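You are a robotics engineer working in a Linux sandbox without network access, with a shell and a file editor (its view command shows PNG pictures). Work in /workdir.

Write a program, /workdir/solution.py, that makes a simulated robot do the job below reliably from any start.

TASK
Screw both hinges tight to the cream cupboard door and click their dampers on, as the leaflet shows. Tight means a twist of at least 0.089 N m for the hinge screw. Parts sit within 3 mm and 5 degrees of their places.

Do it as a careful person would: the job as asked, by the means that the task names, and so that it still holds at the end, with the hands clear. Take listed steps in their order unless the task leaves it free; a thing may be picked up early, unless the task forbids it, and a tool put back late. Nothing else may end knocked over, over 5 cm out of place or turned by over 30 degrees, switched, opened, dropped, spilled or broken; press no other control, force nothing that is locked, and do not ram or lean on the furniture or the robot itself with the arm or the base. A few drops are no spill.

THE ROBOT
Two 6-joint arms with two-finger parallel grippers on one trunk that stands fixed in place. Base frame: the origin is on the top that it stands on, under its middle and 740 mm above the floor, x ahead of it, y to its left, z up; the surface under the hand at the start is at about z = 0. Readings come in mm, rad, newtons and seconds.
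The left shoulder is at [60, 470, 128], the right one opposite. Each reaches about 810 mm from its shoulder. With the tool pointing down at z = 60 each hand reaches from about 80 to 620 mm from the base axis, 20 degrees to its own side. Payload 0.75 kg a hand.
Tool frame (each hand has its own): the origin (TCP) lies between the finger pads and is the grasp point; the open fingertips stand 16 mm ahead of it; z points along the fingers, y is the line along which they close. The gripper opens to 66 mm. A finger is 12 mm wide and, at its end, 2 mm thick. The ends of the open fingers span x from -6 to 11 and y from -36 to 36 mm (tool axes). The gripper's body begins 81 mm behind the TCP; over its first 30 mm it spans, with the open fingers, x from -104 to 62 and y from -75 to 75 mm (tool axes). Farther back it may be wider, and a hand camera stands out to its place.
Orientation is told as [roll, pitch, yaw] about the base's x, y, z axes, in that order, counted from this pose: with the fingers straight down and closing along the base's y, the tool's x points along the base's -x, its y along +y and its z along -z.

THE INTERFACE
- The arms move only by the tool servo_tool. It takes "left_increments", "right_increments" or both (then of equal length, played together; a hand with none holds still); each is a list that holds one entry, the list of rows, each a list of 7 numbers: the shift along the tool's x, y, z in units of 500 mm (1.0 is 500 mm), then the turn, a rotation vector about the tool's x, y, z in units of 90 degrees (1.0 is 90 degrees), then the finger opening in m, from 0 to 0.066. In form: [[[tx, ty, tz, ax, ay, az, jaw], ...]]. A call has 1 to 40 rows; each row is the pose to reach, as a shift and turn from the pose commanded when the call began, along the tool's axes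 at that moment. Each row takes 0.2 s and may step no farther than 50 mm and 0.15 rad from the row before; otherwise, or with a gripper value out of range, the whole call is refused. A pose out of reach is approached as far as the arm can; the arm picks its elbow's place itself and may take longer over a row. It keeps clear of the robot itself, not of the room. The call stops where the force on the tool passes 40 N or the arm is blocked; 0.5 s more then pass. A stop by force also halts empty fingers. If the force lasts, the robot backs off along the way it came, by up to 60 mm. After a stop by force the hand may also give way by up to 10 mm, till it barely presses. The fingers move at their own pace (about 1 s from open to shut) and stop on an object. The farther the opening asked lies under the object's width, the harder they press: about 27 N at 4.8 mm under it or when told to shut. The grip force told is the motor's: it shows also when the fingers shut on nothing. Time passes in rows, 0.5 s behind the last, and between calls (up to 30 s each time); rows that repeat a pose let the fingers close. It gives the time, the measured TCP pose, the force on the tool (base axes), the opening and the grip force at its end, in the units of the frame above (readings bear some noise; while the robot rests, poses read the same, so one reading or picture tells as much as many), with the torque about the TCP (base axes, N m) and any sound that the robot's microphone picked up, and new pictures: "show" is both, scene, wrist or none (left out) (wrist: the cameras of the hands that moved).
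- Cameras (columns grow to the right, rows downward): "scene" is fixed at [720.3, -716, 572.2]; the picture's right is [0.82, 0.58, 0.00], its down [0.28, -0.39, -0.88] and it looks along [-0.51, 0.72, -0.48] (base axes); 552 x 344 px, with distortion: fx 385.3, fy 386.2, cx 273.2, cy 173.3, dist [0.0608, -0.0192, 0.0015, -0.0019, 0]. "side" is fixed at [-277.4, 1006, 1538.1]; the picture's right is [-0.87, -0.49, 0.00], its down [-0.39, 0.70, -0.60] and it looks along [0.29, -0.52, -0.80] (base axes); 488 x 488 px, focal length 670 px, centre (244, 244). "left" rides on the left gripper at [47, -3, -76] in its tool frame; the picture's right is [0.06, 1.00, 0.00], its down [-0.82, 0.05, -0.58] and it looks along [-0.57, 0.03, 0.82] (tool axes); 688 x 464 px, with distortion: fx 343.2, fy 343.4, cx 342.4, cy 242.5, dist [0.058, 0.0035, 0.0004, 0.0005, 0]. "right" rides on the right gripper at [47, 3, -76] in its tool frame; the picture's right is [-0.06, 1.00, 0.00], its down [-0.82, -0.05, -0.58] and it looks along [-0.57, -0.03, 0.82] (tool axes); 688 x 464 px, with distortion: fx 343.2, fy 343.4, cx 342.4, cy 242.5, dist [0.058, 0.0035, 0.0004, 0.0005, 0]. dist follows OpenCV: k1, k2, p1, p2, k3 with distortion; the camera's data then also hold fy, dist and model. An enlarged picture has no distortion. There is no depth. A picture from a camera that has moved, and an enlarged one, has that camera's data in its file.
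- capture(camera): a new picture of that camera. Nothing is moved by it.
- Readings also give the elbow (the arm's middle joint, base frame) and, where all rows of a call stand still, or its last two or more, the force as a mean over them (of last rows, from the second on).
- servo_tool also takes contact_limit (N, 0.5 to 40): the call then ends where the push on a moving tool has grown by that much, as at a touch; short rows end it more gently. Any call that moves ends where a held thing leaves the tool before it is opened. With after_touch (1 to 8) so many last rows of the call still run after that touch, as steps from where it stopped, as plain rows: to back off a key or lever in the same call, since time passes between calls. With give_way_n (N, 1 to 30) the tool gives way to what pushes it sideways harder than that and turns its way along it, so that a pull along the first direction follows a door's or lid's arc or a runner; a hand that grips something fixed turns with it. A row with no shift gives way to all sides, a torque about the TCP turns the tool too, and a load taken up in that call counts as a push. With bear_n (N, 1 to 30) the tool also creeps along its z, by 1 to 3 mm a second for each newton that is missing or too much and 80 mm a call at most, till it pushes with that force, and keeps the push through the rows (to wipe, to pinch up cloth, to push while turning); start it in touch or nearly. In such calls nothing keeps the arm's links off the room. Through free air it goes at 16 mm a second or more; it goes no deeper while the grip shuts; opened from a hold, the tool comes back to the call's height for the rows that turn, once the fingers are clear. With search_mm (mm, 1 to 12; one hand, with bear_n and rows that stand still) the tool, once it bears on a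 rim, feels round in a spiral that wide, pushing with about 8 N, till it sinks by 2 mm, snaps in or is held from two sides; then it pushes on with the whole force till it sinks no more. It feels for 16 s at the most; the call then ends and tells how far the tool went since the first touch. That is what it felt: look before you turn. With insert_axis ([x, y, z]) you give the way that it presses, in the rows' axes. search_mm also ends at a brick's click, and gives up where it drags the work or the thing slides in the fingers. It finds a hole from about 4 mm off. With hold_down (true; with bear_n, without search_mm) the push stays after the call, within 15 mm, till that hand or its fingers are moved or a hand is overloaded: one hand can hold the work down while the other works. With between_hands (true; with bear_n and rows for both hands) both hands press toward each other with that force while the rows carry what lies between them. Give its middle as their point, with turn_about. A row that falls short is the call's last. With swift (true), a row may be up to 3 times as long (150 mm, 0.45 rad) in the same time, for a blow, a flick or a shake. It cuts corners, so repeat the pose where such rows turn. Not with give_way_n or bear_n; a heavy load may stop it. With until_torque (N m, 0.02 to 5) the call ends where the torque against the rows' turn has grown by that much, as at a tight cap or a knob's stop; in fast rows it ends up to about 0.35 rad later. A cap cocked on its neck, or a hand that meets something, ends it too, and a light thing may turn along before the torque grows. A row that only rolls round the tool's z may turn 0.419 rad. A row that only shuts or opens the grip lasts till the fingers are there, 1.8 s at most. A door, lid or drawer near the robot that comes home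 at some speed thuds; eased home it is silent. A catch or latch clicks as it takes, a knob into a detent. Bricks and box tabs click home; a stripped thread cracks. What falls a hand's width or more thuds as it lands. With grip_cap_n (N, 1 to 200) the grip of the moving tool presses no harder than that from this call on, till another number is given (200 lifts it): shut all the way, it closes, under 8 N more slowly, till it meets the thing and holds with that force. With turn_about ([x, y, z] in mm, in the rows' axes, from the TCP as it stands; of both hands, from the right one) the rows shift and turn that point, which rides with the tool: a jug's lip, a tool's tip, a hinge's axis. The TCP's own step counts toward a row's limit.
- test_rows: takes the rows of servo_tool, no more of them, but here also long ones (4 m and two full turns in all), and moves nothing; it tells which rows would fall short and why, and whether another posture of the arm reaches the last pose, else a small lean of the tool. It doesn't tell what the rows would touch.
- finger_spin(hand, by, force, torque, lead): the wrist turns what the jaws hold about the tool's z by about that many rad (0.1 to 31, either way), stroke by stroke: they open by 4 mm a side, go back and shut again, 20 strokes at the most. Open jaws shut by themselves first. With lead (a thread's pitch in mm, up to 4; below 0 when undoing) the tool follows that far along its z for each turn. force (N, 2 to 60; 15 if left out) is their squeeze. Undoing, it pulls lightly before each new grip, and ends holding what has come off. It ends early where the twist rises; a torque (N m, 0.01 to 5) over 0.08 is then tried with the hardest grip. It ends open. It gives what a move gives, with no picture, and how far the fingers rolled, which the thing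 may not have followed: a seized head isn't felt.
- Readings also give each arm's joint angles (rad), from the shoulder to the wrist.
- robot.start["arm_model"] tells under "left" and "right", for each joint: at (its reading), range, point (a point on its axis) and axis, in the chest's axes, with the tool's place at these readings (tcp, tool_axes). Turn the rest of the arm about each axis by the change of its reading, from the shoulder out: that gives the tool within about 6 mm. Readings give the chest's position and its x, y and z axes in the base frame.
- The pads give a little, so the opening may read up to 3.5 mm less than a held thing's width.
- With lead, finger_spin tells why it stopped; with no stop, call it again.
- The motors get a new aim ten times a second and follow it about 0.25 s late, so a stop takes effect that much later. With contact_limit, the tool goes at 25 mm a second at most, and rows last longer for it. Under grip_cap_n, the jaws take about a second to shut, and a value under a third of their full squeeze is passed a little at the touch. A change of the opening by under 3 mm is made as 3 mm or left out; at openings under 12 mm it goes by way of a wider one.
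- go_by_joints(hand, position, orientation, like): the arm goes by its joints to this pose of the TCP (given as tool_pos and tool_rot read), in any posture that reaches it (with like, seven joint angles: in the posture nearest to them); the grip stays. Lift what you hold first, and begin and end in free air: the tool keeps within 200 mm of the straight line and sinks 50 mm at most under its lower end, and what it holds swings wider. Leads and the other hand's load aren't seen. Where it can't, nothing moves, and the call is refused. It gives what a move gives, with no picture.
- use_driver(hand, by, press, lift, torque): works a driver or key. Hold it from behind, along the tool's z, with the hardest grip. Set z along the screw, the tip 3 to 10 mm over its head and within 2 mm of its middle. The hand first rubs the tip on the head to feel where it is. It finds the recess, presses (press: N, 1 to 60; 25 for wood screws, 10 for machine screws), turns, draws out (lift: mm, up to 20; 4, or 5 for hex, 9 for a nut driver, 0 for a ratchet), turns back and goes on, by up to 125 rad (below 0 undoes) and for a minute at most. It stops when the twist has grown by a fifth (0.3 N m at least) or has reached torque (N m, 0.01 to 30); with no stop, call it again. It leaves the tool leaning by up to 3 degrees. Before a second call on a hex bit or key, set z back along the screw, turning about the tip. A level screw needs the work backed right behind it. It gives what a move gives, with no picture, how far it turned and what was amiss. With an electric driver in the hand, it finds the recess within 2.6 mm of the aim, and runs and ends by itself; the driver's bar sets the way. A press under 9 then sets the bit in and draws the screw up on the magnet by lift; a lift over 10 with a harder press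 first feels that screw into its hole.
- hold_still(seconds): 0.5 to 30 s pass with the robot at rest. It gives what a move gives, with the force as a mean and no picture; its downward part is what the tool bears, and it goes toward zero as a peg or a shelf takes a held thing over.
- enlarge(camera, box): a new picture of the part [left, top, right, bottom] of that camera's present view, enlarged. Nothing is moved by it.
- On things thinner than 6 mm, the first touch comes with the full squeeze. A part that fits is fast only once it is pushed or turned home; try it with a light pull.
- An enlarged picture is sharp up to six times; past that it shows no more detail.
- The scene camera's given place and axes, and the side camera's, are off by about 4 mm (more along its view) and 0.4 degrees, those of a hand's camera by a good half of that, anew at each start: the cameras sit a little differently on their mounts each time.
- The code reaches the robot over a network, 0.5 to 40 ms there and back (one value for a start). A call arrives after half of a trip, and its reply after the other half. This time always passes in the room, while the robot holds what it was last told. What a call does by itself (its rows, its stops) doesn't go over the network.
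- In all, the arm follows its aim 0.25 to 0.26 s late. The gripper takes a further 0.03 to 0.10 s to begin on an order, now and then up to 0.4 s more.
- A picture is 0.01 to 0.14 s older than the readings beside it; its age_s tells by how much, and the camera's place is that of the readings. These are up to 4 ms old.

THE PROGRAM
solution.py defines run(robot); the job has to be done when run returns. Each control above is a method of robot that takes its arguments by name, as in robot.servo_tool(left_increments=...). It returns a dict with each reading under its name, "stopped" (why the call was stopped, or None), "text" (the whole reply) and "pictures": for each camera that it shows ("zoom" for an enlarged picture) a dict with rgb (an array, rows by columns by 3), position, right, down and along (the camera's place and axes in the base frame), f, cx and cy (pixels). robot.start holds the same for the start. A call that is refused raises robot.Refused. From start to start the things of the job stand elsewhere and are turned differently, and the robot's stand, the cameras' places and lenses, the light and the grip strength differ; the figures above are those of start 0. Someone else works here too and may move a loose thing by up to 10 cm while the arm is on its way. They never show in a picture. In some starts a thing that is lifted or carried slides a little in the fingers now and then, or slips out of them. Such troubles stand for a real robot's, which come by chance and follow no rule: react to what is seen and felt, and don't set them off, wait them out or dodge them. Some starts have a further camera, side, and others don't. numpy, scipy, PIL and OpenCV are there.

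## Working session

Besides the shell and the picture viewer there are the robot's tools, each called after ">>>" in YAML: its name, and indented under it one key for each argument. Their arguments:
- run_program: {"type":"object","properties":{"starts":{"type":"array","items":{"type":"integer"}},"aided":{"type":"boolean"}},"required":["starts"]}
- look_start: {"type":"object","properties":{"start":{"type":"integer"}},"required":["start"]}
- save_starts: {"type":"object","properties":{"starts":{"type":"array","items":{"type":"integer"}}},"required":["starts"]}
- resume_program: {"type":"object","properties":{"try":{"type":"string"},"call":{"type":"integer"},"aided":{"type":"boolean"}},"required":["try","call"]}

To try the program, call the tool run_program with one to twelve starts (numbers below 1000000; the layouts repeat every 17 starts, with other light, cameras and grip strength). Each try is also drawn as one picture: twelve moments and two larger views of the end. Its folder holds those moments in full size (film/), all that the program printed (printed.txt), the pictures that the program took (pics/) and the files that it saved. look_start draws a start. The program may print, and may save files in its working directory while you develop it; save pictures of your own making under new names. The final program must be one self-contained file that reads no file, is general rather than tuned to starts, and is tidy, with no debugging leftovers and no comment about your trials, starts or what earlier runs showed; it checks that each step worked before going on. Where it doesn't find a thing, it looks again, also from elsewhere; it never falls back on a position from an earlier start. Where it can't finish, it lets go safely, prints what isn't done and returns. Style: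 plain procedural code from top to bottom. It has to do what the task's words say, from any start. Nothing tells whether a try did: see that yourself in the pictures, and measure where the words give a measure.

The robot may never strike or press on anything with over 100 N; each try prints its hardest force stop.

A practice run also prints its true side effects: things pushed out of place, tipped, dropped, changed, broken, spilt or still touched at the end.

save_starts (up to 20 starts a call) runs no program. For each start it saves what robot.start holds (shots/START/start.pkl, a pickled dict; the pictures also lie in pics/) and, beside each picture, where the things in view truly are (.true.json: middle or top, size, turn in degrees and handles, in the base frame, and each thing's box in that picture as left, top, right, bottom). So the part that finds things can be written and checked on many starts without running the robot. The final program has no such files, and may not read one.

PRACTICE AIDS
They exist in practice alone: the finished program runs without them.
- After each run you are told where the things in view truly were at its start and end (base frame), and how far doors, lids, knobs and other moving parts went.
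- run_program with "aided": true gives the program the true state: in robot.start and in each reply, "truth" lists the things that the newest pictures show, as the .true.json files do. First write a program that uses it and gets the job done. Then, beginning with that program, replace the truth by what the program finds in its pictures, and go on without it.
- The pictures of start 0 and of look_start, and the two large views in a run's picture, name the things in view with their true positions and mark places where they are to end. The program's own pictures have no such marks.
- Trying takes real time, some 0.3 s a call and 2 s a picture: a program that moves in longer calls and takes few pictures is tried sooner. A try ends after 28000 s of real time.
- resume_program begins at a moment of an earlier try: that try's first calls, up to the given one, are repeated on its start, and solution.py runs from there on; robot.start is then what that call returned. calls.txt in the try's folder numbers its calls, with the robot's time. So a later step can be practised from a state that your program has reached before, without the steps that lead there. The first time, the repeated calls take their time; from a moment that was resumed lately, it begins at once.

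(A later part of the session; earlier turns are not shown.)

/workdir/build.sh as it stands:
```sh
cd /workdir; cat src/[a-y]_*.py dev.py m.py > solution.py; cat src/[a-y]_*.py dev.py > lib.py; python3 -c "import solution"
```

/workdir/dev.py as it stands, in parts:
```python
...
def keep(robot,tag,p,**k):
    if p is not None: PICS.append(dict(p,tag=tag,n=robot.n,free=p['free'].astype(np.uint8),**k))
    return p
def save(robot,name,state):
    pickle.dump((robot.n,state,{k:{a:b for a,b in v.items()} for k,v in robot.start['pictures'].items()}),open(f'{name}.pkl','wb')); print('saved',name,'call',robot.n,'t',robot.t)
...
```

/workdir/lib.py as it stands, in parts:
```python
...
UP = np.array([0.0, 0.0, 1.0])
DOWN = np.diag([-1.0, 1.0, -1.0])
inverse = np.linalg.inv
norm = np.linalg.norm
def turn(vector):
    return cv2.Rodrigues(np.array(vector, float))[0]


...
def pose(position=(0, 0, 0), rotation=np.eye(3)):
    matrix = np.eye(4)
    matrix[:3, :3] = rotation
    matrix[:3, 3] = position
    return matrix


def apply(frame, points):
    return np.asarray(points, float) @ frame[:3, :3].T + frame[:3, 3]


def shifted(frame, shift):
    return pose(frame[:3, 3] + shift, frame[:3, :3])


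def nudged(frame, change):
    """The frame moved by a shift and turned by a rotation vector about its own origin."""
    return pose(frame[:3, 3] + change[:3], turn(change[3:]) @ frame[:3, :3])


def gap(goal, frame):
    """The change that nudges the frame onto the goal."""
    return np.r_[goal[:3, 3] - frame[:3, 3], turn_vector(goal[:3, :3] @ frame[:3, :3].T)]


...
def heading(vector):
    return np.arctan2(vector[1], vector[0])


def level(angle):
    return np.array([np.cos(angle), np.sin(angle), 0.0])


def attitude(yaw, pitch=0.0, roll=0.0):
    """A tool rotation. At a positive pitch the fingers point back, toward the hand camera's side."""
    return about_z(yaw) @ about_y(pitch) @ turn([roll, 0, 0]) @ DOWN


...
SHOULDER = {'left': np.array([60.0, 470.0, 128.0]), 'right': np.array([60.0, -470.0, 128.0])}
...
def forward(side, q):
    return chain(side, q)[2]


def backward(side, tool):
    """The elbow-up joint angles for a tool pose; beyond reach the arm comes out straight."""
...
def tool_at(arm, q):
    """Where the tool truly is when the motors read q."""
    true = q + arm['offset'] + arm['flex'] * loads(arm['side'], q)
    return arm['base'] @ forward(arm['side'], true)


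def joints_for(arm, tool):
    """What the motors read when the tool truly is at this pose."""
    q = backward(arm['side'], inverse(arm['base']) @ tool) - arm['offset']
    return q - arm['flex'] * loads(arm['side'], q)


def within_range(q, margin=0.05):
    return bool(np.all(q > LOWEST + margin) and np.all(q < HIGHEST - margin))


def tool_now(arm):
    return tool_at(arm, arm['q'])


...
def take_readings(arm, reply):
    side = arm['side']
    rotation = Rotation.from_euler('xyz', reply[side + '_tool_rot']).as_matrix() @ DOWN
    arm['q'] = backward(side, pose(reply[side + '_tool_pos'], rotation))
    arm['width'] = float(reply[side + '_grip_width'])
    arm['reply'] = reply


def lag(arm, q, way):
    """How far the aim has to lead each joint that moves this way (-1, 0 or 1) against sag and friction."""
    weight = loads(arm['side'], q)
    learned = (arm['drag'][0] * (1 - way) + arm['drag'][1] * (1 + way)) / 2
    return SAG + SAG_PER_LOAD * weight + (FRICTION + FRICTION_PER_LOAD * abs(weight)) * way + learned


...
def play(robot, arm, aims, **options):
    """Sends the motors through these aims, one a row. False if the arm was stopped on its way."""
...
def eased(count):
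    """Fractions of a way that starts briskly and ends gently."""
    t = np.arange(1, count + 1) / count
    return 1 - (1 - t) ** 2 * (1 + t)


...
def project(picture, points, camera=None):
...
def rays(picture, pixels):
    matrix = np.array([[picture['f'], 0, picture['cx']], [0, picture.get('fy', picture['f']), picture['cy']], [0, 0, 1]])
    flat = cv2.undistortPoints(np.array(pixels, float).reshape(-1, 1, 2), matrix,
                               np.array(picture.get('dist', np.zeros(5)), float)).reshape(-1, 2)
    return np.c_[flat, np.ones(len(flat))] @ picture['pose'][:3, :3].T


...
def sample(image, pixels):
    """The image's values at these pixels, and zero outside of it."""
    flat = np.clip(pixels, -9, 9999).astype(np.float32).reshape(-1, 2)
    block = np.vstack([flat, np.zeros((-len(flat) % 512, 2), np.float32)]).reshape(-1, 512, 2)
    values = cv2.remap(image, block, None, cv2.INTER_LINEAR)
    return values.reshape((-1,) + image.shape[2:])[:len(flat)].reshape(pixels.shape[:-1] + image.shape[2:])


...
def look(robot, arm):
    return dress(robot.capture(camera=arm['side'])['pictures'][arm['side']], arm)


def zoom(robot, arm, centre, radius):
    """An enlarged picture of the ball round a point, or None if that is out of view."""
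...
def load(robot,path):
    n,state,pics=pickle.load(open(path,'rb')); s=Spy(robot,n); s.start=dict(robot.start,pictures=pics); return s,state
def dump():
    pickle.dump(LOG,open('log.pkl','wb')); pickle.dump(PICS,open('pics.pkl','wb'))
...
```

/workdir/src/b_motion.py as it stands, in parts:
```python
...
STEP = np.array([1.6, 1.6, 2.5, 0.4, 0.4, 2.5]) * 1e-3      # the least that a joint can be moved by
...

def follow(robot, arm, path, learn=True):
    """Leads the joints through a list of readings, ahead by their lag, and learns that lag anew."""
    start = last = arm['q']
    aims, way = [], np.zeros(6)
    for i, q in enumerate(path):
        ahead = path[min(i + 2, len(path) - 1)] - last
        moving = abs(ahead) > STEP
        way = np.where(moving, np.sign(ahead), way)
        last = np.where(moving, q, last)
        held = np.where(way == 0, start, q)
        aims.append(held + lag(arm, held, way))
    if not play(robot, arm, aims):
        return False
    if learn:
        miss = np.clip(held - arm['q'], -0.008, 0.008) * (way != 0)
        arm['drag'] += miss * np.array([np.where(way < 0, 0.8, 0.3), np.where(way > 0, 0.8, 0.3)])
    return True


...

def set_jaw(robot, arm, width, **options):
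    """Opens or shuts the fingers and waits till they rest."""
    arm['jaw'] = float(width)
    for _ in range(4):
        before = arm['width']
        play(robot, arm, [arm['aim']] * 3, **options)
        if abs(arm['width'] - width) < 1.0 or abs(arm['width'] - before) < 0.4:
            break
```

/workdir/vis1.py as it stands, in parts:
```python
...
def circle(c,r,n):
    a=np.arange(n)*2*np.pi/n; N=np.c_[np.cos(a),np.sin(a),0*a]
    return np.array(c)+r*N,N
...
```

```bash
cd /workdir; cat > m.py <<'E'
def run(robot):
    robot,arms=load(robot,'/workdir/runs/011_start6/cal.pkl')
    try: main(robot,arms)
    finally: dump()
def f(v): return ' '.join('%5.1f'%x for x in v*1000)
def byj(robot,arm,aim):
    tool=forward('right',aim); ang=Rotation.from_matrix(tool[:3,:3]@DOWN).as_euler('xyz')
    take_readings(arm,robot.go_by_joints(hand='right',position=tool[:3,3].tolist(),orientation=ang.tolist(),like=list(arm['reply']['right_joint angles']))); arm['aim']=aim
def main(robot,arms):
    arm=arms['right']; arm['drag']*=0
    G=pose([-94,-90,80],attitude(0))
    q0=joints_for(arm,G); a0=q0+lag(arm,q0,np.zeros(6)); byj(robot,arm,a0+[0,-.3,0,0,0,0]); byj(robot,arm,a0)
    C=forward('right',a0); u=level(q0[0]); v=np.cross(UP,u)
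    def rep(tag):
        r=arm['reply']; F=np.array(r.get('right_mean force',r['right_ft_force'])); M=np.array(r['right_moment'])
        print(tag,'t',r['time'],'q',f(arm['q']-q0),'lag',f(arm['aim']-arm['q']),'F %5.1f %5.1f %5.1f'%(F@u,F@v,F[2]),'M %.2f %.2f'%(M@u,M@v))
    play(robot,arm,[a0]*4); rep('hold')
    for d in(.3,.6,.9,1.2,.6,0,-.6,-1.2,0):
        play(robot,arm,[backward('right',shifted(C,u*d))]*4); rep('rad %4.1f'%d)
    for d in(1,2,0,-2,0,13,13,0,-13,0):
        play(robot,arm,[a0+np.eye(6)[4]*d/1000]*4); rep('j4  %4.1f'%d)
    for d in(.6,1.2,0,-1.2,0):
        byj(robot,arm,backward('right',shifted(C,u*d))); rep('Jrad %3.1f'%d)
    for d in(2,0,13,0,-13,0):
        byj(robot,arm,a0+np.eye(6)[4]*d/1000); rep('Jj4 %4.1f'%d)
E
sh build.sh
```

```text
(no output)
```

>>> resume_program:
  try: "011_start6"
  call: 229

```text
start 6: the program ran to its end; ended at 316 s after 33 calls; force stops 0; side effects: none; picture: runs/013_start6/film.png
truly, at the start (base frame, mm): cup hinge middle [524.0, 346.0, 11.0], turned -81.0 degrees; cup hinge middle [234.0, 77.0, 11.0], turned 119.0 degrees; hinge damper middle [221.0, 215.0, 9.0], turned 54.0 degrees; hinge screw middle [215.0, -134.0, 3.0], turned -92.0 degrees; hinge screw middle [284.0, -38.0, 4.0], turned -102.0 degrees; hinge damper middle [490.0, 447.0, 9.0], turned 102.0 degrees; hinge screw middle [177.0, -38.0, 4.0], turned -159.0 degrees; hinge screw middle [89.0, -168.0, 3.0], turned 180.0 degrees; cupboard door middle [430.0, 30.0, 9.0], turned -90.0 degrees; electric cross screwdriver middle [466.0, -263.0, 159.0], turned -100.0 degrees; way bar (green end pushed in: it drives in; red: o middle [462.0, -262.0, 108.0], slid to 5.0 (shut -5.0, open 5.0); cross screwdriver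 middle [452.0, -346.0, 101.0], turned -100.0 degrees; tool block middle [460.0, -306.0, 35.0], turned -100.0 degrees; leaflet middle [707.0, 92.0, 133.0], turned -90.0 degrees
truly, at the end (base frame, mm): cup hinge middle [524.0, 346.0, 11.0], turned -81.0 degrees; cup hinge middle [234.0, 77.0, 11.0], turned 119.0 degrees; hinge damper middle [221.0, 215.0, 9.0], turned 54.0 degrees; hinge screw middle [215.0, -134.0, 3.0], turned -92.0 degrees; hinge screw middle [284.0, -38.0, 4.0], turned -102.0 degrees; hinge damper middle [490.0, 447.0, 9.0], turned 102.0 degrees; hinge screw middle [177.0, -38.0, 4.0], turned -159.0 degrees; hinge screw middle [89.0, -168.0, 3.0], turned 180.0 degrees; cupboard door middle [430.0, 30.0, 9.0], turned -90.0 degrees; way bar (green end pushed in: it drives in; red: o middle [462.0, -262.0, 108.0], slid to 5.0 (shut -5.0, open 5.0); electric cross screwdriver middle [466.0, -263.0, 159.0], turned -100.0 degrees; tool block middle [460.0, -306.0, 35.0], turned -100.0 degrees; cross screwdriver middle [452.0, -346.0, 101.0], turned -100.0 degrees; leaflet middle [707.0, 92.0, 133.0], turned -90.0 degrees
truly, parts that move: way bar (green end pushed in: it drives in; red: o slides from -5 (shut) to 5 (open) mm: 5 at the start, 5 to 5 on the way, 5 at the end; electric cross screwdriver shaft turns from 0 (shut) to 360 (open) degrees: 0 at the start, 0 to 0 on the way, 0 at the end
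   1.3 -12.5  -9.9  -0.5   3.4   2.5 F  -4.0  -0.4   0.2 M 0.07 -0.09
j4   0.0 t 299.2 q  -1.3  -9.5   0.4  -0.9  -1.8  -2.5 lag   1.3 -12.5  -9.9  -0.5   1.4   2.5 F  -3.7  -0.0   0.2 M 0.06 -0.11
j4  -2.0 t 300.5 q  -1.8  -8.9  -0.7   0.2   0.6  -3.3 lag   1.8 -13.1  -8.8  -1.6  -3.0   3.3 F  -8.7  -0.0  -0.7 M 0.04 -0.06
j4   0.0 t 301.8 q  -1.7  -8.6  -1.2   0.2   0.8  -3.1 lag   1.7 -13.4  -8.3  -1.6  -1.2   3.1 F  -7.7  -0.2  -0.2 M 0.04 -0.03
j4  13.0 t 303.1 q  -1.0  -7.8  -1.9  -2.3  14.8  -1.8 lag   1.0 -14.2  -7.6   0.9  -2.2   1.8 F  -6.6   0.3  -0.2 M 0.04 -0.09
j4  13.0 t 304.5 q  -0.9  -7.5  -2.4  -2.3  15.0  -1.7 lag   0.9 -14.5  -7.1   0.9  -2.5   1.7 F  -6.6   0.1  -0.2 M 0.04 -0.12
j4   0.0 t 305.8 q  -0.9  -6.9  -3.3  -2.9   0.4  -1.5 lag   0.9 -15.1  -6.2   1.6  -0.8   1.5 F  -2.9   0.3   1.3 M 0.03 0.09
j4  -13.0 t 307.1 q  -1.4  -6.8  -2.9  -1.3 -14.8  -2.5 lag   1.4 -15.2  -6.6  -0.1   1.4   2.5 F  -2.2   0.1   1.0 M 0.02 0.11
j4   0.0 t 308.4 q  -1.2  -8.3  -0.9  -3.5  -3.5  -2.7 lag   1.2 -13.7  -8.6   2.1   3.1   2.7 F  -6.9  -0.1  -0.1 M 0.07 -0.12
Jrad 0.6 t 309.1 q  -1.2  -8.3  -0.9  -3.5  -3.5  -2.7 lag   1.2 -11.5 -12.3   2.1   4.6   2.6 F  -4.5  -1.1   0.1 M 0.07 -0.04
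Jrad 1.2 t 309.8 q  -1.1  -8.0  -1.4  -3.5  -3.3  -2.5 lag   1.1  -9.7 -15.4   2.1   5.8   2.4 F  -4.9   0.0  -0.3 M 0.08 -0.03
Jrad 0.0 t 310.6 q  -1.1  -7.4  -2.0  -3.5  -3.2  -2.6 lag   1.1 -14.6  -7.5   2.1   2.8   2.6 F   4.4  -0.0   1.3 M 0.05 0.11
Jrad -1.2 t 311.3 q  -0.7  -8.3   1.5  -3.5  -5.9  -2.0 lag   0.7 -18.1  -3.7   2.1   2.5   2.2 F   7.8  -1.2   2.3 M 0.03 0.09
Jrad 0.0 t 312.0 q  -0.2  -7.5   0.5  -4.7  -4.0  -1.2 lag   0.2 -14.5 -10.0   3.3   3.6   1.2 F   2.8   0.0   0.0 M 0.03 -0.03
Jj4  2.0 t 312.7 q  -0.2  -7.5   0.5  -4.7  -4.0  -1.2 lag   0.2 -14.5 -10.0   3.3   5.6   1.2 F   3.3  -0.1   0.5 M 0.04 -0.01
Jj4  0.0 t 313.4 q  -0.1  -7.9   1.5  -4.7  -4.6  -1.1 lag   0.1 -14.1 -11.0   3.3   4.2   1.1 F   2.7  -0.1   1.2 M 0.00 -0.04
Jj4 13.0 t 314.1 q  -1.0  -7.7   1.8  -5.2  11.5  -2.0 lag   1.0 -14.3 -11.3   3.9   1.1   2.0 F  -4.7  -0.2  -1.1 M 0.08 -0.12
Jj4  0.0 t 314.9 q  -0.5  -7.8   2.6  -5.1   3.6  -1.4 lag   0.5 -14.2 -12.1   3.7  -4.0   1.4 F  -7.2  -1.3   0.1 M -0.01 0.14
Jj4 -13.0 t 315.6 q  -0.8  -5.3  -2.5  -0.2 -11.2  -2.1 lag   0.8 -16.7  -7.0  -1.2  -2.2   2.1 F   3.1   0.6   0.8 M -0.07 0.11
Jj4  0.0 t 316.3 q  -0.1  -7.1   0.2  -4.0  -8.6  -2.4 lag   0.1 -14.9  -9.7   2.6   8.2   2.4 F   5.5  -0.2   0.7 M 0.07 0.01
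```

```bash
cd /workdir; head -14 runs/013_start6/printed.txt; head -60 runs/011_start6/printed.txt | cut -c1-170 | head -36
```

```text
hold t 283.5 q  -2.1 -13.4   6.2  -0.4  -1.0  -3.4 lag   2.1  -8.7 -15.7  -1.0   0.6   3.4 F -12.2  -0.5  -1.2 M 0.10 -0.10
rad  0.3 t 284.8 q  -1.9 -12.8   5.2  -0.4  -0.6  -3.2 lag   1.9  -8.2 -16.5  -1.0   0.9   3.1 F -12.1  -0.2  -0.9 M 0.07 -0.06
rad  0.6 t 286.1 q  -2.0 -12.4   4.2  -0.4   0.0  -3.2 lag   2.0  -7.5 -17.3  -1.0   1.0   3.2 F -10.9  -0.2  -1.3 M 0.09 -0.06
rad  0.9 t 287.4 q  -2.0 -11.9   3.3  -0.4   0.4  -3.3 lag   2.0  -6.9 -18.3  -1.0   1.4   3.2 F -10.5  -0.1  -0.7 M 0.03 -0.09
rad  1.2 t 288.7 q  -2.5 -10.1   1.7   0.7   2.2  -3.0 lag   2.5  -7.6 -18.4  -2.1   0.3   2.9 F -13.8  -0.1  -1.5 M 0.05 -0.12
rad  0.6 t 290.0 q  -1.7 -10.4   0.1  -1.0   2.9  -2.8 lag   1.7  -9.5 -13.2  -0.4  -1.9   2.8 F  -9.4  -0.3  -0.8 M 0.07 0.09
rad  0.0 t 291.3 q  -1.7 -10.3   0.3  -1.0   2.6  -2.8 lag   1.7 -11.7  -9.8  -0.4  -3.0   2.8 F  -4.9  -0.5   0.7 M 0.03 0.14
rad -0.6 t 292.6 q  -1.5 -10.0  -0.2  -1.0   2.9  -2.7 lag   1.5 -14.2  -5.7  -0.4  -4.7   2.8 F  -4.6  -0.7   0.3 M 0.03 0.09
rad -1.2 t 294.0 q  -1.4 -10.0   0.5  -0.9  -1.5  -2.6 lag   1.4 -16.3  -2.8  -0.5  -1.8   2.7 F   0.8  -0.5   1.5 M 0.03 0.09
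rad  0.0 t 295.3 q  -1.3  -9.6   0.2  -0.9  -1.6  -2.5 lag   1.3 -12.4  -9.7  -0.5   1.1   2.5 F  -4.0  -0.3   0.2 M 0.03 -0.08
j4   1.0 t 296.6 q  -1.3  -9.6   0.2  -0.9  -1.6  -2.5 lag   1.3 -12.4  -9.7  -0.5   2.1   2.5 F  -4.3  -0.3  -0.1 M 0.05 -0.12
j4   2.0 t 297.9 q  -1.3  -9.5   0.4  -0.9  -1.8  -2.5 lag   1.3 -12.5  -9.9  -0.5   3.4   2.5 F  -4.0  -0.4   0.2 M 0.07 -0.09
j4   0.0 t 299.2 q  -1.3  -9.5   0.4  -0.9  -1.8  -2.5 lag   1.3 -12.5  -9.9  -0.5   1.4   2.5 F  -3.7  -0.0   0.2 M 0.06 -0.11
j4  -2.0 t 300.5 q  -1.8  -8.9  -0.7   0.2   0.6  -3.3 lag   1.8 -13.1  -8.8  -1.6  -3.0   3.3 F  -8.7  -0.0  -0.7 M 0.04 -0.06
3 park l p [230.32 330.5  275.7 ]  F [5.8, -3.2, 4.7] w 65.9 0.1 
5 park r p [ 229.72 -329.73  274.5 ]  F [3.0, 6.1, 6.3] w 65.9 0.0 
door [416.   8.   0.] [430.  30.   0.]
skip 0 [-1.1   0.72  0.2  -0.1   2.26 -1.16]
skip 1 [-1.01  0.76  0.2   0.    2.27  0.04]
skip 2 [-0.98  0.77  0.2  -0.2   2.12 -1.96]
skip 3 [-0.78  0.94  0.2  -0.46  2.31 -1.04]
l 4 z 186.0 miss [-0.69 -0.1   0.48] pred [-12.1  -25.47  -5.55] [ 2.4  -4.36 -1.11] res 4.51 cpu 0.2
skip 5 [-1.06  1.03  0.2   0.09  2.35 -1.37]
l 6 z 171.0 miss [-0.75 -0.21 -0.15] pred [-11.14  -4.88  -8.36] [ 4.19 -1.91 -1.49] res 1.61 cpu 0.3
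l 7 z 186.0 miss [0.03 0.68 0.25] pred [-0.22 -0.23  1.01] [0.18 0.2  0.13] res 0.39 cpu 0.2
skip 8 [-0.95  1.07  0.2   0.14  2.44  0.39]
l 9 z 168.0 miss [ 0.35 -0.74 -0.34] pred [-0.23 -0.99 -0.1 ] [ 0.19 -0.11  0.01] res 0.43 cpu 0.2
l 10 z 130.0 miss [ 0.07 -0.63  0.1 ] pred [-0.1  -0.15 -0.17] [ 0.02 -0.06 -0.05] res 0.47 cpu 0.1
l 11 z 116.0 miss [ 0.25  0.47 -0.5 ] pred [-0.11  0.45  0.29] [-0.09  0.03  0.05] res 0.4 cpu 0.1
skip 12 [-0.86  1.16  0.19 -0.09  2.38  3.14]
l 13 z 146.0 miss [-0.26 -0.7   1.64] pred [-0.07 -0.18 -0.17] [ 0.06 -0.15 -0.02] res 0.48 cpu 0.2
l 14 z 158.0 miss [ 0.54 -0.13 -0.05] pred [ 0.07  0.74 -0.62] [-0.09  0.01  0.14] res 0.47 cpu 0.3
[[-14.55   2.25  -4.63  77.31  12.95  -9.13]
 [  0.    -0.06   1.6    3.21  -0.9   -0.94]
 [ -0.06  -0.64   1.51  -3.56  -0.36  -0.42]
 [-15.68 -28.89  -1.72   5.45  -4.77  -9.83]] [-431.74  -32.79   -3.73]
38 settle 11 True l p [-49.8   59.68  53.47] miss [ 0.2  -0.32 -0.53] [-0.05 -0.24  0.04] F [6.5, -6.2, -0.3] w 65.9 0.0 
39   down l p [-51.19  60.87  47.51] miss [-1.19  0.87  1.51] [0.4  0.17 0.01] F [0.3, -0.4, 4.4] w 65.9 0.1 
49   settle 10 True l p [-50.01  59.92  46.83] miss [-0.01 -0.08  0.83] [ 0.11 -0.27 -0.15] F [0.8, -1.9, -1.2] w 65.9 0.0 
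50   down l p [-49.48  59.98  39.27] miss [ 0.52 -0.02  1.27] [-0.09 -0.04  0.3 ] F [0.1, -1.6, 3.1] w 65.9 0.0 
55   settle 5 True l p [-49.82  59.99  37.36] miss [ 0.18 -0.01 -0.64] [-0.08  0.05 -0.12] F [2.0, -0.2, -1.9] w 65.9 0.1 
skip 45
58 settle 2 True l p [-45.35  52.23  57.29] miss [0.06 0.18 0.4 ] [0.01 0.01 0.05] F [0.9, -1.8, -1.3] w 65.9 0.0 
59   down l p [-45.61  52.76  47.74] miss [-0.2   0.71 -1.16] [ 0.32  0.24 -0.05] F [1.4, -1.1, 3.9] w 65.9 0.1 
78   settle 19 False l p [-46.24  52.33  49.17] miss [-0.83  0.28  0.28] [-0.12  0.33  0.39] F [0.5, -0.3, -1.2] w 65.9 0.1 
79   down l p [-46.6   52.52  40.03] miss [-1.19  0.47 -0.86] [ 0.25  0.29 -0.09] F [1.6, -0.3, 4.0] w 65.9 0.1 
95   settle 16 True l p [-45.7   51.87  40.83] miss [-0.29 -0.18 -0.06] [ 0.18 -0.25 -0.1 ] F [-0.4, -0.5, 0.8] w 65.9 0.0 
door [440.  29.   0.] [430.  30.   0.]
skip 0 [1.09 0.76 0.2  0.1  2.22 1.15]
skip 1 [ 1.01  0.8   0.2  -0.    2.23 -0.04]
```

```bash
cd /workdir; cat > m.py <<'E'
def run(robot):
    robot,arms=load(robot,'/workdir/runs/011_start6/cal.pkl')
    try: main(robot,arms)
    finally: dump()
def f(v): return ' '.join('%5.1f'%x for x in v*1000)
def byj(robot,arm,aim):
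    tool=forward('right',aim); ang=Rotation.from_matrix(tool[:3,:3]@DOWN).as_euler('xyz')
    take_readings(arm,robot.go_by_joints(hand='right',position=tool[:3,3].tolist(),orientation=ang.tolist(),like=list(arm['reply']['right_joint angles']))); arm['aim']=aim
def main(robot,arms):
    arm=arms['right']; arm['drag']*=0; rng=np.random.default_rng(0)
    G=pose([-94,-90,80],attitude(0))
    q0=joints_for(arm,G); a0=q0+lag(arm,q0,np.zeros(6)); byj(robot,arm,a0+[0,-.3,0,0,0,0]); byj(robot,arm,a0)
    C=forward('right',a0); u=level(q0[0]); v=np.cross(UP,u); B=np.array([u,v,UP]); p0=apply(tool_at(arm,q0),[0,0,16])
    def at(d): return backward('right',shifted(C,np.array(d,float)@B))
    def test(tag,back,fr,hold,joints=False):
        P=[];Q=[];F=[]; byj(robot,arm,a0)
        for k in range(7):
            d=rng.normal(0,.6,3)
            if joints: byj(robot,arm,at(back)); byj(robot,arm,at(d))
            else: play(robot,arm,[at(back)]*2+[at(d+np.array(back)*t) for t in fr]+[at(d)]*hold)
            P.append(B@(apply(tool_now(arm),[0,0,16])-p0)-d); Q.append(arm['aim']-arm['q']); F.append(np.array(arm['reply']['right_ft_force'])@u)
        P=np.array(P); print(tag,'mean',P.mean(0),'sd',P.std(0),'lag',f(np.mean(Q,0)),'sd',f(np.std(Q,0))); print('    r',P[:,0].round(1),'t',P[:,1].round(1),'F',np.round(F))
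    lin=lambda n: 1-np.arange(1,n+1)/n
    test('vert 4 h0',(0,0,22),lin(4),0)
    test('vert 4 h3',(0,0,22),lin(4),3)
    test('diag 4 h1',(0,12,22),lin(4),1)
    test('diag 10 h1',(0,12,22),lin(10),1)
    test('diag ease',(0,12,22),1-eased(6),1)
    test('diag3 4 h1',(6,12,22),lin(4),1)
    test('diag3- 4 h1',(-6,12,22),lin(4),1)
    test('diag3- 10 h1',(-6,12,22),lin(10),1)
    test('joints',(0,12,22),0,0,True)
E
sh build.sh
```

```text
(no output)
```

>>> resume_program:
  try: "011_start6"
  call: 229

```text
start 6: the program ran to its end; ended at 428 s after 81 calls; force stops 0; side effects: none; picture: runs/014_start6/film.png
truly, at the start (base frame, mm): cup hinge middle [524.0, 346.0, 11.0], turned -81.0 degrees; cup hinge middle [234.0, 77.0, 11.0], turned 119.0 degrees; hinge damper middle [221.0, 215.0, 9.0], turned 54.0 degrees; hinge screw middle [215.0, -134.0, 3.0], turned -92.0 degrees; hinge screw middle [284.0, -38.0, 4.0], turned -102.0 degrees; hinge damper middle [490.0, 447.0, 9.0], turned 102.0 degrees; hinge screw middle [177.0, -38.0, 4.0], turned -159.0 degrees; hinge screw middle [89.0, -168.0, 3.0], turned 180.0 degrees; cupboard door middle [430.0, 30.0, 9.0], turned -90.0 degrees; electric cross screwdriver middle [466.0, -263.0, 159.0], turned -100.0 degrees; way bar (green end pushed in: it drives in; red: o middle [462.0, -262.0, 108.0], slid to 5.0 (shut -5.0, open 5.0); cross screwdriver middle [452.0, -346.0, 101.0], turned -100.0 degrees; tool block middle [460.0, -306.0, 35.0], turned -100.0 degrees; leaflet middle [707.0, 92.0, 133.0], turned -90.0 degrees
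truly, at the end (base frame, mm): cup hinge middle [524.0, 346.0, 11.0], turned -81.0 degrees; cup hinge middle [234.0, 77.0, 11.0], turned 119.0 degrees; hinge damper middle [221.0, 215.0, 9.0], turned 54.0 degrees; hinge screw middle [215.0, -134.0, 3.0], turned -92.0 degrees; hinge screw middle [284.0, -38.0, 4.0], turned -102.0 degrees; hinge damper middle [490.0, 447.0, 9.0], turned 102.0 degrees; hinge screw middle [177.0, -38.0, 4.0], turned -159.0 degrees; hinge screw middle [89.0, -168.0, 3.0], turned 180.0 degrees; cupboard door middle [430.0, 30.0, 9.0], turned -90.0 degrees; way bar (green end pushed in: it drives in; red: o middle [462.0, -262.0, 108.0], slid to 5.0 (shut -5.0, open 5.0); electric cross screwdriver middle [466.0, -263.0, 159.0], turned -100.0 degrees; tool block middle [460.0, -306.0, 35.0], turned -100.0 degrees; cross screwdriver middle [452.0, -346.0, 101.0], turned -100.0 degrees; leaflet middle [707.0, 92.0, 133.0], turned -90.0 degrees
truly, parts that move: way bar (green end pushed in: it drives in; red: o slides from -5 (shut) to 5 (open) mm: 5 at the start, 5 to 5 on the way, 5 at the end; electric cross screwdriver shaft turns from 0 (shut) to 360 (open) degrees: 0 at the start, 0 to 0 on the way, 0 at the end
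vert 4 h0 mean [ 2.59 -0.84  8.28] sd [0.28 0.39 0.93] lag   1.5 -10.2  -1.3  -1.1  -2.7   2.6 sd   0.9   2.4   1.6   0.5   0.9   1.3
    r [2.8 2.8 2.  2.6 3.  2.5 2.5] t [-0.8 -0.6 -1.4 -0.5 -0.7 -0.5 -1.4] F [3. 3. 2. 4. 5. 5. 4.]
vert 4 h3 mean [ 2.81 -0.26  8.25] sd [0.25 0.31 1.22] lag   0.2 -10.9  -0.1  -0.7  -3.1   1.8 sd   0.7   2.0   2.5   0.7   2.7   0.7
    r [2.7 2.9 2.4 3.1 2.7 2.9 3.1] t [-0.2 -0.8 -0.2 -0.2 -0.4 -0.3  0.3] F [2. 2. 5. 3. 1. 4. 2.]
diag 4 h1 mean [2.52 2.43 6.31] sd [0.84 0.59 2.24] lag  -5.4 -14.9  -0.1  -0.3  -3.7  -5.5 sd   1.1   3.0   3.6   0.7   1.9   0.8
    r [3.4 2.2 3.4 1.8 2.8 3.  1. ] t [1.9 2.  2.8 2.8 2.2 1.8 3.5] F [3. 5. 1. 8. 7. 3. 4.]
diag 10 h1 mean [2.6  2.62 6.44] sd [0.42 0.38 1.38] lag  -5.8 -14.6  -0.0  -0.3  -3.4  -4.7 sd   0.6   2.7   1.4   0.6   1.1   0.5
    r [3.1 2.3 2.5 3.2 2.1 2.8 2.1] t [2.6 2.4 3.5 2.1 2.5 2.7 2.5] F [5. 3. 8. 3. 9. 4. 6.]
diag ease mean [2.66 2.71 7.01] sd [0.73 0.38 1.41] lag  -5.9 -13.9   0.6  -0.4  -4.2  -5.1 sd   0.9   1.3   3.7   0.5   2.2   1.2
    r [2.7 3.3 2.1 1.6 3.7 3.3 2. ] t [2.4 2.7 2.2 3.3 2.6 2.6 3.2] F [7. 3. 5. 8. 2. 6. 6.]
diag3 4 h1 mean [2.46 2.53 4.6 ] sd [0.47 0.43 1.18] lag  -5.7 -18.9   1.0  -0.1  -4.2  -5.8 sd   1.1   1.9   2.7   0.7   2.0   1.5
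    r [2.1 2.6 2.7 2.6 3.3 2.1 1.8] t [1.8 2.6 2.2 2.6 2.6 2.5 3.3] F [7. 8. 6. 6. 6. 8. 9.]
diag3- 4 h1 mean [1.85 2.62 7.9 ] sd [1.33 0.46 1.53] lag  -6.1 -10.1  -2.7   0.4  -4.5  -6.0 sd   0.8   1.5   4.8   0.7   2.0   0.8
    r [3.8 3.  1.6 0.3 2.9 0.  1.2] t [3.3 2.  2.6 2.2 2.2 3.1 2.9] F [ 3.  2. -5. -8.  2. -8. -6.]
diag3- 10 h1 mean [2.15 2.93 8.32] sd [0.56 0.21 1.  ] lag  -6.6  -8.6  -3.8   0.2  -2.1  -5.3 sd   0.4   1.7   1.2   0.9   1.3   0.5
    r [2.1 2.  2.1 1.3 3.1 1.6 2.7] t [2.8 2.7 2.6 3.  3.  3.2 3.1] F [ 1. -0. -0. -4.  2. -5.  2.]
joints mean [2.72 1.99 8.34] sd [0.26 0.27 1.  ] lag  -4.7 -11.3   0.8   0.0  -4.8  -5.5 sd   0.5   1.9   1.1   0.4   0.9   0.7
    r [2.6 2.6 3.3 2.8 2.6 2.4 2.8] t [2.4 1.9 2.3 1.7 1.6 1.9 2.1] F [1. 3. 2. 3. 4. 5. 5.]
```

```bash
cd /workdir; python3 - <<'E'
s=open('src/b_motion.py').read()
a=s.index('def follow('); b=s.index('def set_jaw(')
new='''def leads(arm, start, path):
    """The aims that take the joints from start through a list of readings, ahead by their lag."""
    aims, way, last = [], np.zeros(6), start
    for i, q in enumerate(path):
        ahead = path[min(i + 1, len(path) - 1)] - last
        moving = abs(ahead) > STEP
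        way, last = np.where(moving, np.sign(ahead), way), np.where(moving, q, last)
        aims.append(q + lag(arm, q, way))
    return aims


def eased(count):
    """Fractions of a way that starts briskly and ends gently."""
    t = np.arange(1, count + 1) / count
    return 1 - (1 - t) ** 2 * (1 + t)


def swing(robot, arm, stops):
    """Turns the joints evenly through a list of readings, and learns their lag at its end anew."""
    path, last = [], arm['q']
    for q in stops:
        change = q - last
        length = norm(gap(forward(arm['side'], q), forward(arm['side'], last))[:3])
        path += [last + change * t for t in eased(int(max(abs(change).max() / 0.1, length / 32)) + 2)]
        last = q
    if not play(robot, arm, leads(arm, arm['q'], path)):
        return False
    miss = np.clip(last - arm['q'], -0.008, 0.008) * (abs(change) > 0.04)
    arm['drag'] += miss * np.array([np.where(change < 0, 0.4, 0.15), np.where(change > 0, 0.4, 0.15)])
    return True


def slide(robot, arm, goal, speed=12.0):
    """Moves the tool along a straight line, by about speed mm a row."""
    here = tool_now(arm)
    change = gap(goal, here)
    count = int(max(norm(change[:3]), norm(change[3:]) * 200) / speed) + 2
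    path = [joints_for(arm, nudged(here, change * t)) for t in eased(count)]
    return all(within_range(q, 0.0) for q in path) and play(robot, arm, leads(arm, arm['q'], path))


def rise(robot, arm, height, speed=12.0):
    return slide(robot, arm, shifted(tool_now(arm), UP * height), speed)


def hover(robot, arm, goal, point=(0, 0, 16), tolerance=0.6, tries=6):
    """Comes down on the goal from above, again and again, till a point of the tool is right over its place.

    The joints stick and slip on short ways, but end alike after like strokes.
    """
    aside = np.cross(UP, level(arm['q'][0]))
    correction, hub = np.zeros(6), pose(point)
    for attempt in range(tries):
        end = nudged(goal @ hub, correction) @ inverse(hub)
        path = [joints_for(arm, shifted(end, UP * up + aside * off))
                for up, off in ((16, 3), (20, 7), (20, 3.5), (18, 0), (13.5, 0), (9, 0), (4.5, 0), (0, 0))]
        if not all(within_range(q, 0.0) for q in path) or not play(robot, arm, leads(arm, arm['q'], path)):
            return False
        miss = gap(goal @ hub, tool_now(arm) @ hub)
        if norm(miss[:2]) < tolerance * (1 + 0.12 * attempt) and abs(miss[2]) < 2.5:
            return True
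        correction += miss * (0.9 if attempt == 0 else 0.5)
    return norm(miss[:2]) < 3 * tolerance


def push(robot, arm, shift, speed=3.0, **options):
    """Moves the aim on by a shift. Against something firm the tool then presses about 1 N for each mm."""
    here = tool_now(arm)
    change = joints_for(arm, shifted(here, shift)) - joints_for(arm, here)
    count = int(norm(shift) / speed) + 1
    return play(robot, arm, [arm['aim'] + change * (i + 1) / count for i in range(count)], **options)


'''
open('src/b_motion.py','w').write(s[:a]+new+s[b:])
E
cat >> dev.py <<'E'
def aimed(target,R,dist,spot=(-.25,0,.97)):
    return pose(np.array(target)-R@np.array(spot)*dist-R@np.array([47,0,-76]),R)
def go(robot,arm,G,up=0):
    q=joints_for(arm,G)
    if not within_range(q): print('unreachable',q); return False
    st=[joints_for(arm,shifted(tool_now(arm),UP*up)),joints_for(arm,shifted(G,UP*up))] if up else []
    return swing(robot,arm,[s for s in st if within_range(s)]+[q])
def leaned(yaw,toward,angle):
    """fingers swung toward this heading by the angle"""
    return turn(np.cross(-UP,level(toward))*angle)@attitude(yaw)
rad=np.radians
E
cat > m.py <<'E'
def run(robot):
    robot,arms=load(robot,'/workdir/runs/011_start6/cal.pkl')
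    try: main(robot,arms)
    finally: dump()
def main(robot,arms):
    for a in arms.values(): a['drag']*=0
    D=np.array([430,30,0.])
    def views(arm,tag,P,rad_,V):
        P=np.array(P,float); b=heading(P+D-SHOULDER[arm['side']])
        for y,t,a,d in V:
            G=aimed(P,leaned(b+rad(y),b+rad(t),rad(a)),d)
            if not go(robot,arm,G,40): continue
            keep(robot,tag,zoom(robot,arm,P,rad_),side=arm['side']); print(tag,robot.n,G[:3,3])
    L,R=arms['left'],arms['right']
    V=[(0,0,0,170),(0,0,40,170),(90,90,38,170),(-90,-90,38,170)]
    views(L,'hinge',np.array([524,346,11])-D,62,V)
    views(L,'damper',np.array([490,447,9])-D,35,V)
    views(L,'damper2',np.array([221,215,9])-D,35,[(0,0,0,170),(0,0,45,170)])
    views(L,'rest',[-150,100,18],70,[(0,0,0,200),(0,0,35,200)])
    go(robot,L,pose(np.array([230,330,290])-D,attitude(0)),100)
    views(R,'screw',np.array([215,-134,3])-D,14,[(0,0,0,150),(0,0,35,150),(90,90,35,150)])
    views(R,'rest',[-150,-100,18],70,[(0,0,0,200),(0,0,35,200)])
    go(robot,R,pose([-90,-60,120],attitude(0)),60)
    go(robot,L,aimed([-90,-60,190],leaned(rad(-60),rad(-60),rad(60)),330),0); keep(robot,'grip',look(robot,L),other=tool_now(R)); keep(robot,'grip',zoom(robot,L,np.array([-90,-60,210]),130),other=tool_now(R))
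    go(robot,R,pose([-90,-60,120],attitude(rad(120))),0); keep(robot,'grip',zoom(robot,L,np.array([-90,-60,210]),130),other=tool_now(R))
    go(robot,R,pose([-90,-60,120],attitude(rad(30))),0); keep(robot,'grip',zoom(robot,L,np.array([-90,-60,210]),130),other=tool_now(R))
    save(robot,'st',arms)
E
sh build.sh
```

```text
(no output)
```

>>> resume_program:
  try: "011_start6"
  call: 229

```text
start 6: the program ran to its end; ended at 381 s after 37 calls; force stops 0; side effects: none; picture: runs/015_start6/film.png
truly, at the start (base frame, mm): cup hinge middle [524.0, 346.0, 11.0], turned -81.0 degrees; cup hinge middle [234.0, 77.0, 11.0], turned 119.0 degrees; hinge damper middle [221.0, 215.0, 9.0], turned 54.0 degrees; hinge screw middle [215.0, -134.0, 3.0], turned -92.0 degrees; hinge screw middle [284.0, -38.0, 4.0], turned -102.0 degrees; hinge damper middle [490.0, 447.0, 9.0], turned 102.0 degrees; hinge screw middle [177.0, -38.0, 4.0], turned -159.0 degrees; hinge screw middle [89.0, -168.0, 3.0], turned 180.0 degrees; cupboard door middle [430.0, 30.0, 9.0], turned -90.0 degrees; electric cross screwdriver middle [466.0, -263.0, 159.0], turned -100.0 degrees; way bar (green end pushed in: it drives in; red: o middle [462.0, -262.0, 108.0], slid to 5.0 (shut -5.0, open 5.0); cross screwdriver middle [452.0, -346.0, 101.0], turned -100.0 degrees; tool block middle [460.0, -306.0, 35.0], turned -100.0 degrees; leaflet middle [707.0, 92.0, 133.0], turned -90.0 degrees
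truly, at the end (base frame, mm): cup hinge middle [524.0, 346.0, 11.0], turned -81.0 degrees; cup hinge middle [234.0, 77.0, 11.0], turned 119.0 degrees; hinge damper middle [221.0, 215.0, 9.0], turned 54.0 degrees; hinge screw middle [215.0, -134.0, 3.0], turned -92.0 degrees; hinge screw middle [284.0, -38.0, 4.0], turned -102.0 degrees; hinge damper middle [490.0, 447.0, 9.0], turned 102.0 degrees; hinge screw middle [177.0, -38.0, 4.0], turned -159.0 degrees; hinge screw middle [89.0, -168.0, 3.0], turned 180.0 degrees; cupboard door middle [430.0, 30.0, 9.0], turned -90.0 degrees; way bar (green end pushed in: it drives in; red: o middle [462.0, -262.0, 108.0], slid to 5.0 (shut -5.0, open 5.0); electric cross screwdriver middle [466.0, -263.0, 159.0], turned -100.0 degrees; tool block middle [460.0, -306.0, 35.0], turned -100.0 degrees; cross screwdriver middle [452.0, -346.0, 101.0], turned -100.0 degrees; leaflet middle [707.0, 92.0, 133.0], turned -90.0 degrees
truly, parts that move: way bar (green end pushed in: it drives in; red: o slides from -5 (shut) to 5 (open) mm: 5 at the start, 5 to 5 on the way, 5 at the end; electric cross screwdriver shaft turns from 0 (shut) to 360 (open) degrees: 0 at the start, 0 to 0 on the way, 0 at the end
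hinge 231 [ 98.35 314.84  99.9 ]
unreachable [-0.22  0.02  2.25 -0.15  0.17  0.09]
hinge 233 [ 80.78 266.55  83.82]
hinge 236 [107.22 365.45  83.82]
damper 238 [ 64.49 416.76  97.9 ]
unreachable [-0.01 -0.12  2.42 -0.19  0.14  0.13]
damper 240 [ 57.27 365.89  81.82]
damper 243 [ 62.73 468.11  81.82]
damper2 245 [-206.6   181.19   97.9 ]
unreachable [-0.97 -0.69  2.9  -0.16  0.13  0.09]
rest 247 [-151.63  102.52  136.  ]
rest 249 [-188.1   158.89  112.94]
screw 252 [-211.02 -155.37   72.5 ]
unreachable [ 1.16 -0.18  2.5  -0.06  0.2   0.02]
screw 254 [-185.87 -177.44   65.38]
rest 256 [-151.45 -102.63  136.  ]
rest 258 [-183.8  -161.46  112.94]
saved st call 266 t 381.0
```

```bash
cd /workdir; cat > viz.py <<'E'
from lib import *
def pics(run,tag=None): return [p for p in pickle.load(open(f'runs/{run}/pics.pkl','rb')) if tag is None or p['tag'] in (tag if isinstance(tag,(list,tuple)) else [tag])]
def sheet(ims,cols=2,scale=1.,out='v/a.png'):
    ims=[cv2.resize(np.ascontiguousarray(i),None,fx=scale,fy=scale,interpolation=cv2.INTER_CUBIC if scale>1 else cv2.INTER_AREA) for i in ims]
    h=max(i.shape[0] for i in ims); w=max(i.shape[1] for i in ims); rows=(len(ims)+cols-1)//cols
    M=np.zeros((rows*h,cols*w,3),np.uint8)
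    for k,i in enumerate(ims): M[k//cols*h:k//cols*h+i.shape[0],k%cols*w:k%cols*w+i.shape[1]]=i if i.ndim==3 else i[...,None]
    cv2.imwrite(out,M[...,::-1])
def dots(p,P,col=(0,255,0),im=None,r=1):
    im=p['rgb'].copy() if im is None else im
    for u in project(p,P).reshape(-1,2):
        if abs(u).max()<5000: cv2.circle(im,tuple((u*16).astype(int).tolist()),int(r*16),col,-1,cv2.LINE_AA,4)
    return im
def flat(p,F,x0,x1,y0,y1,s=8,g=10):
    xs=np.arange(x0,x1,1/s); ys=np.arange(y1,y0,-1/s); X,Y=np.meshgrid(xs,ys)
    im=np.ascontiguousarray(sample(p['rgb'],project(p,apply(F,np.stack([X,Y,0*X],-1)))))
    if g:
        for x in np.arange(np.ceil(x0/g)*g,x1,g):
            for y in np.arange(np.ceil(y0/g)*g,y1,g): cv2.drawMarker(im,(int(round((x-x0)*s)),int(round((y1-y)*s))),(0,255,0),cv2.MARKER_CROSS,15 if x==0 and y==0 else 5)
    return im
def tri(obs):
    A=np.zeros((3,3));b=np.zeros(3);L=[]
    for p,u in obs:
        d=rays(p,u)[0]; d/=norm(d); M=np.eye(3)-np.outer(d,d); A+=M; b+=M@p['pose'][:3,3]; L.append((M,p['pose'][:3,3]))
    x=np.linalg.solve(A,b); return x,[round(norm(M@(x-o)),2) for M,o in L]
E
python3 -c "
from viz import *
sheet([p['rgb'] for p in pics('015_start6',['hinge','damper'])],2)
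sheet([p['rgb'] for p in pics('015_start6',['rest','grip'])],2,out='v/b.png')"
```

```text
(no output)
```

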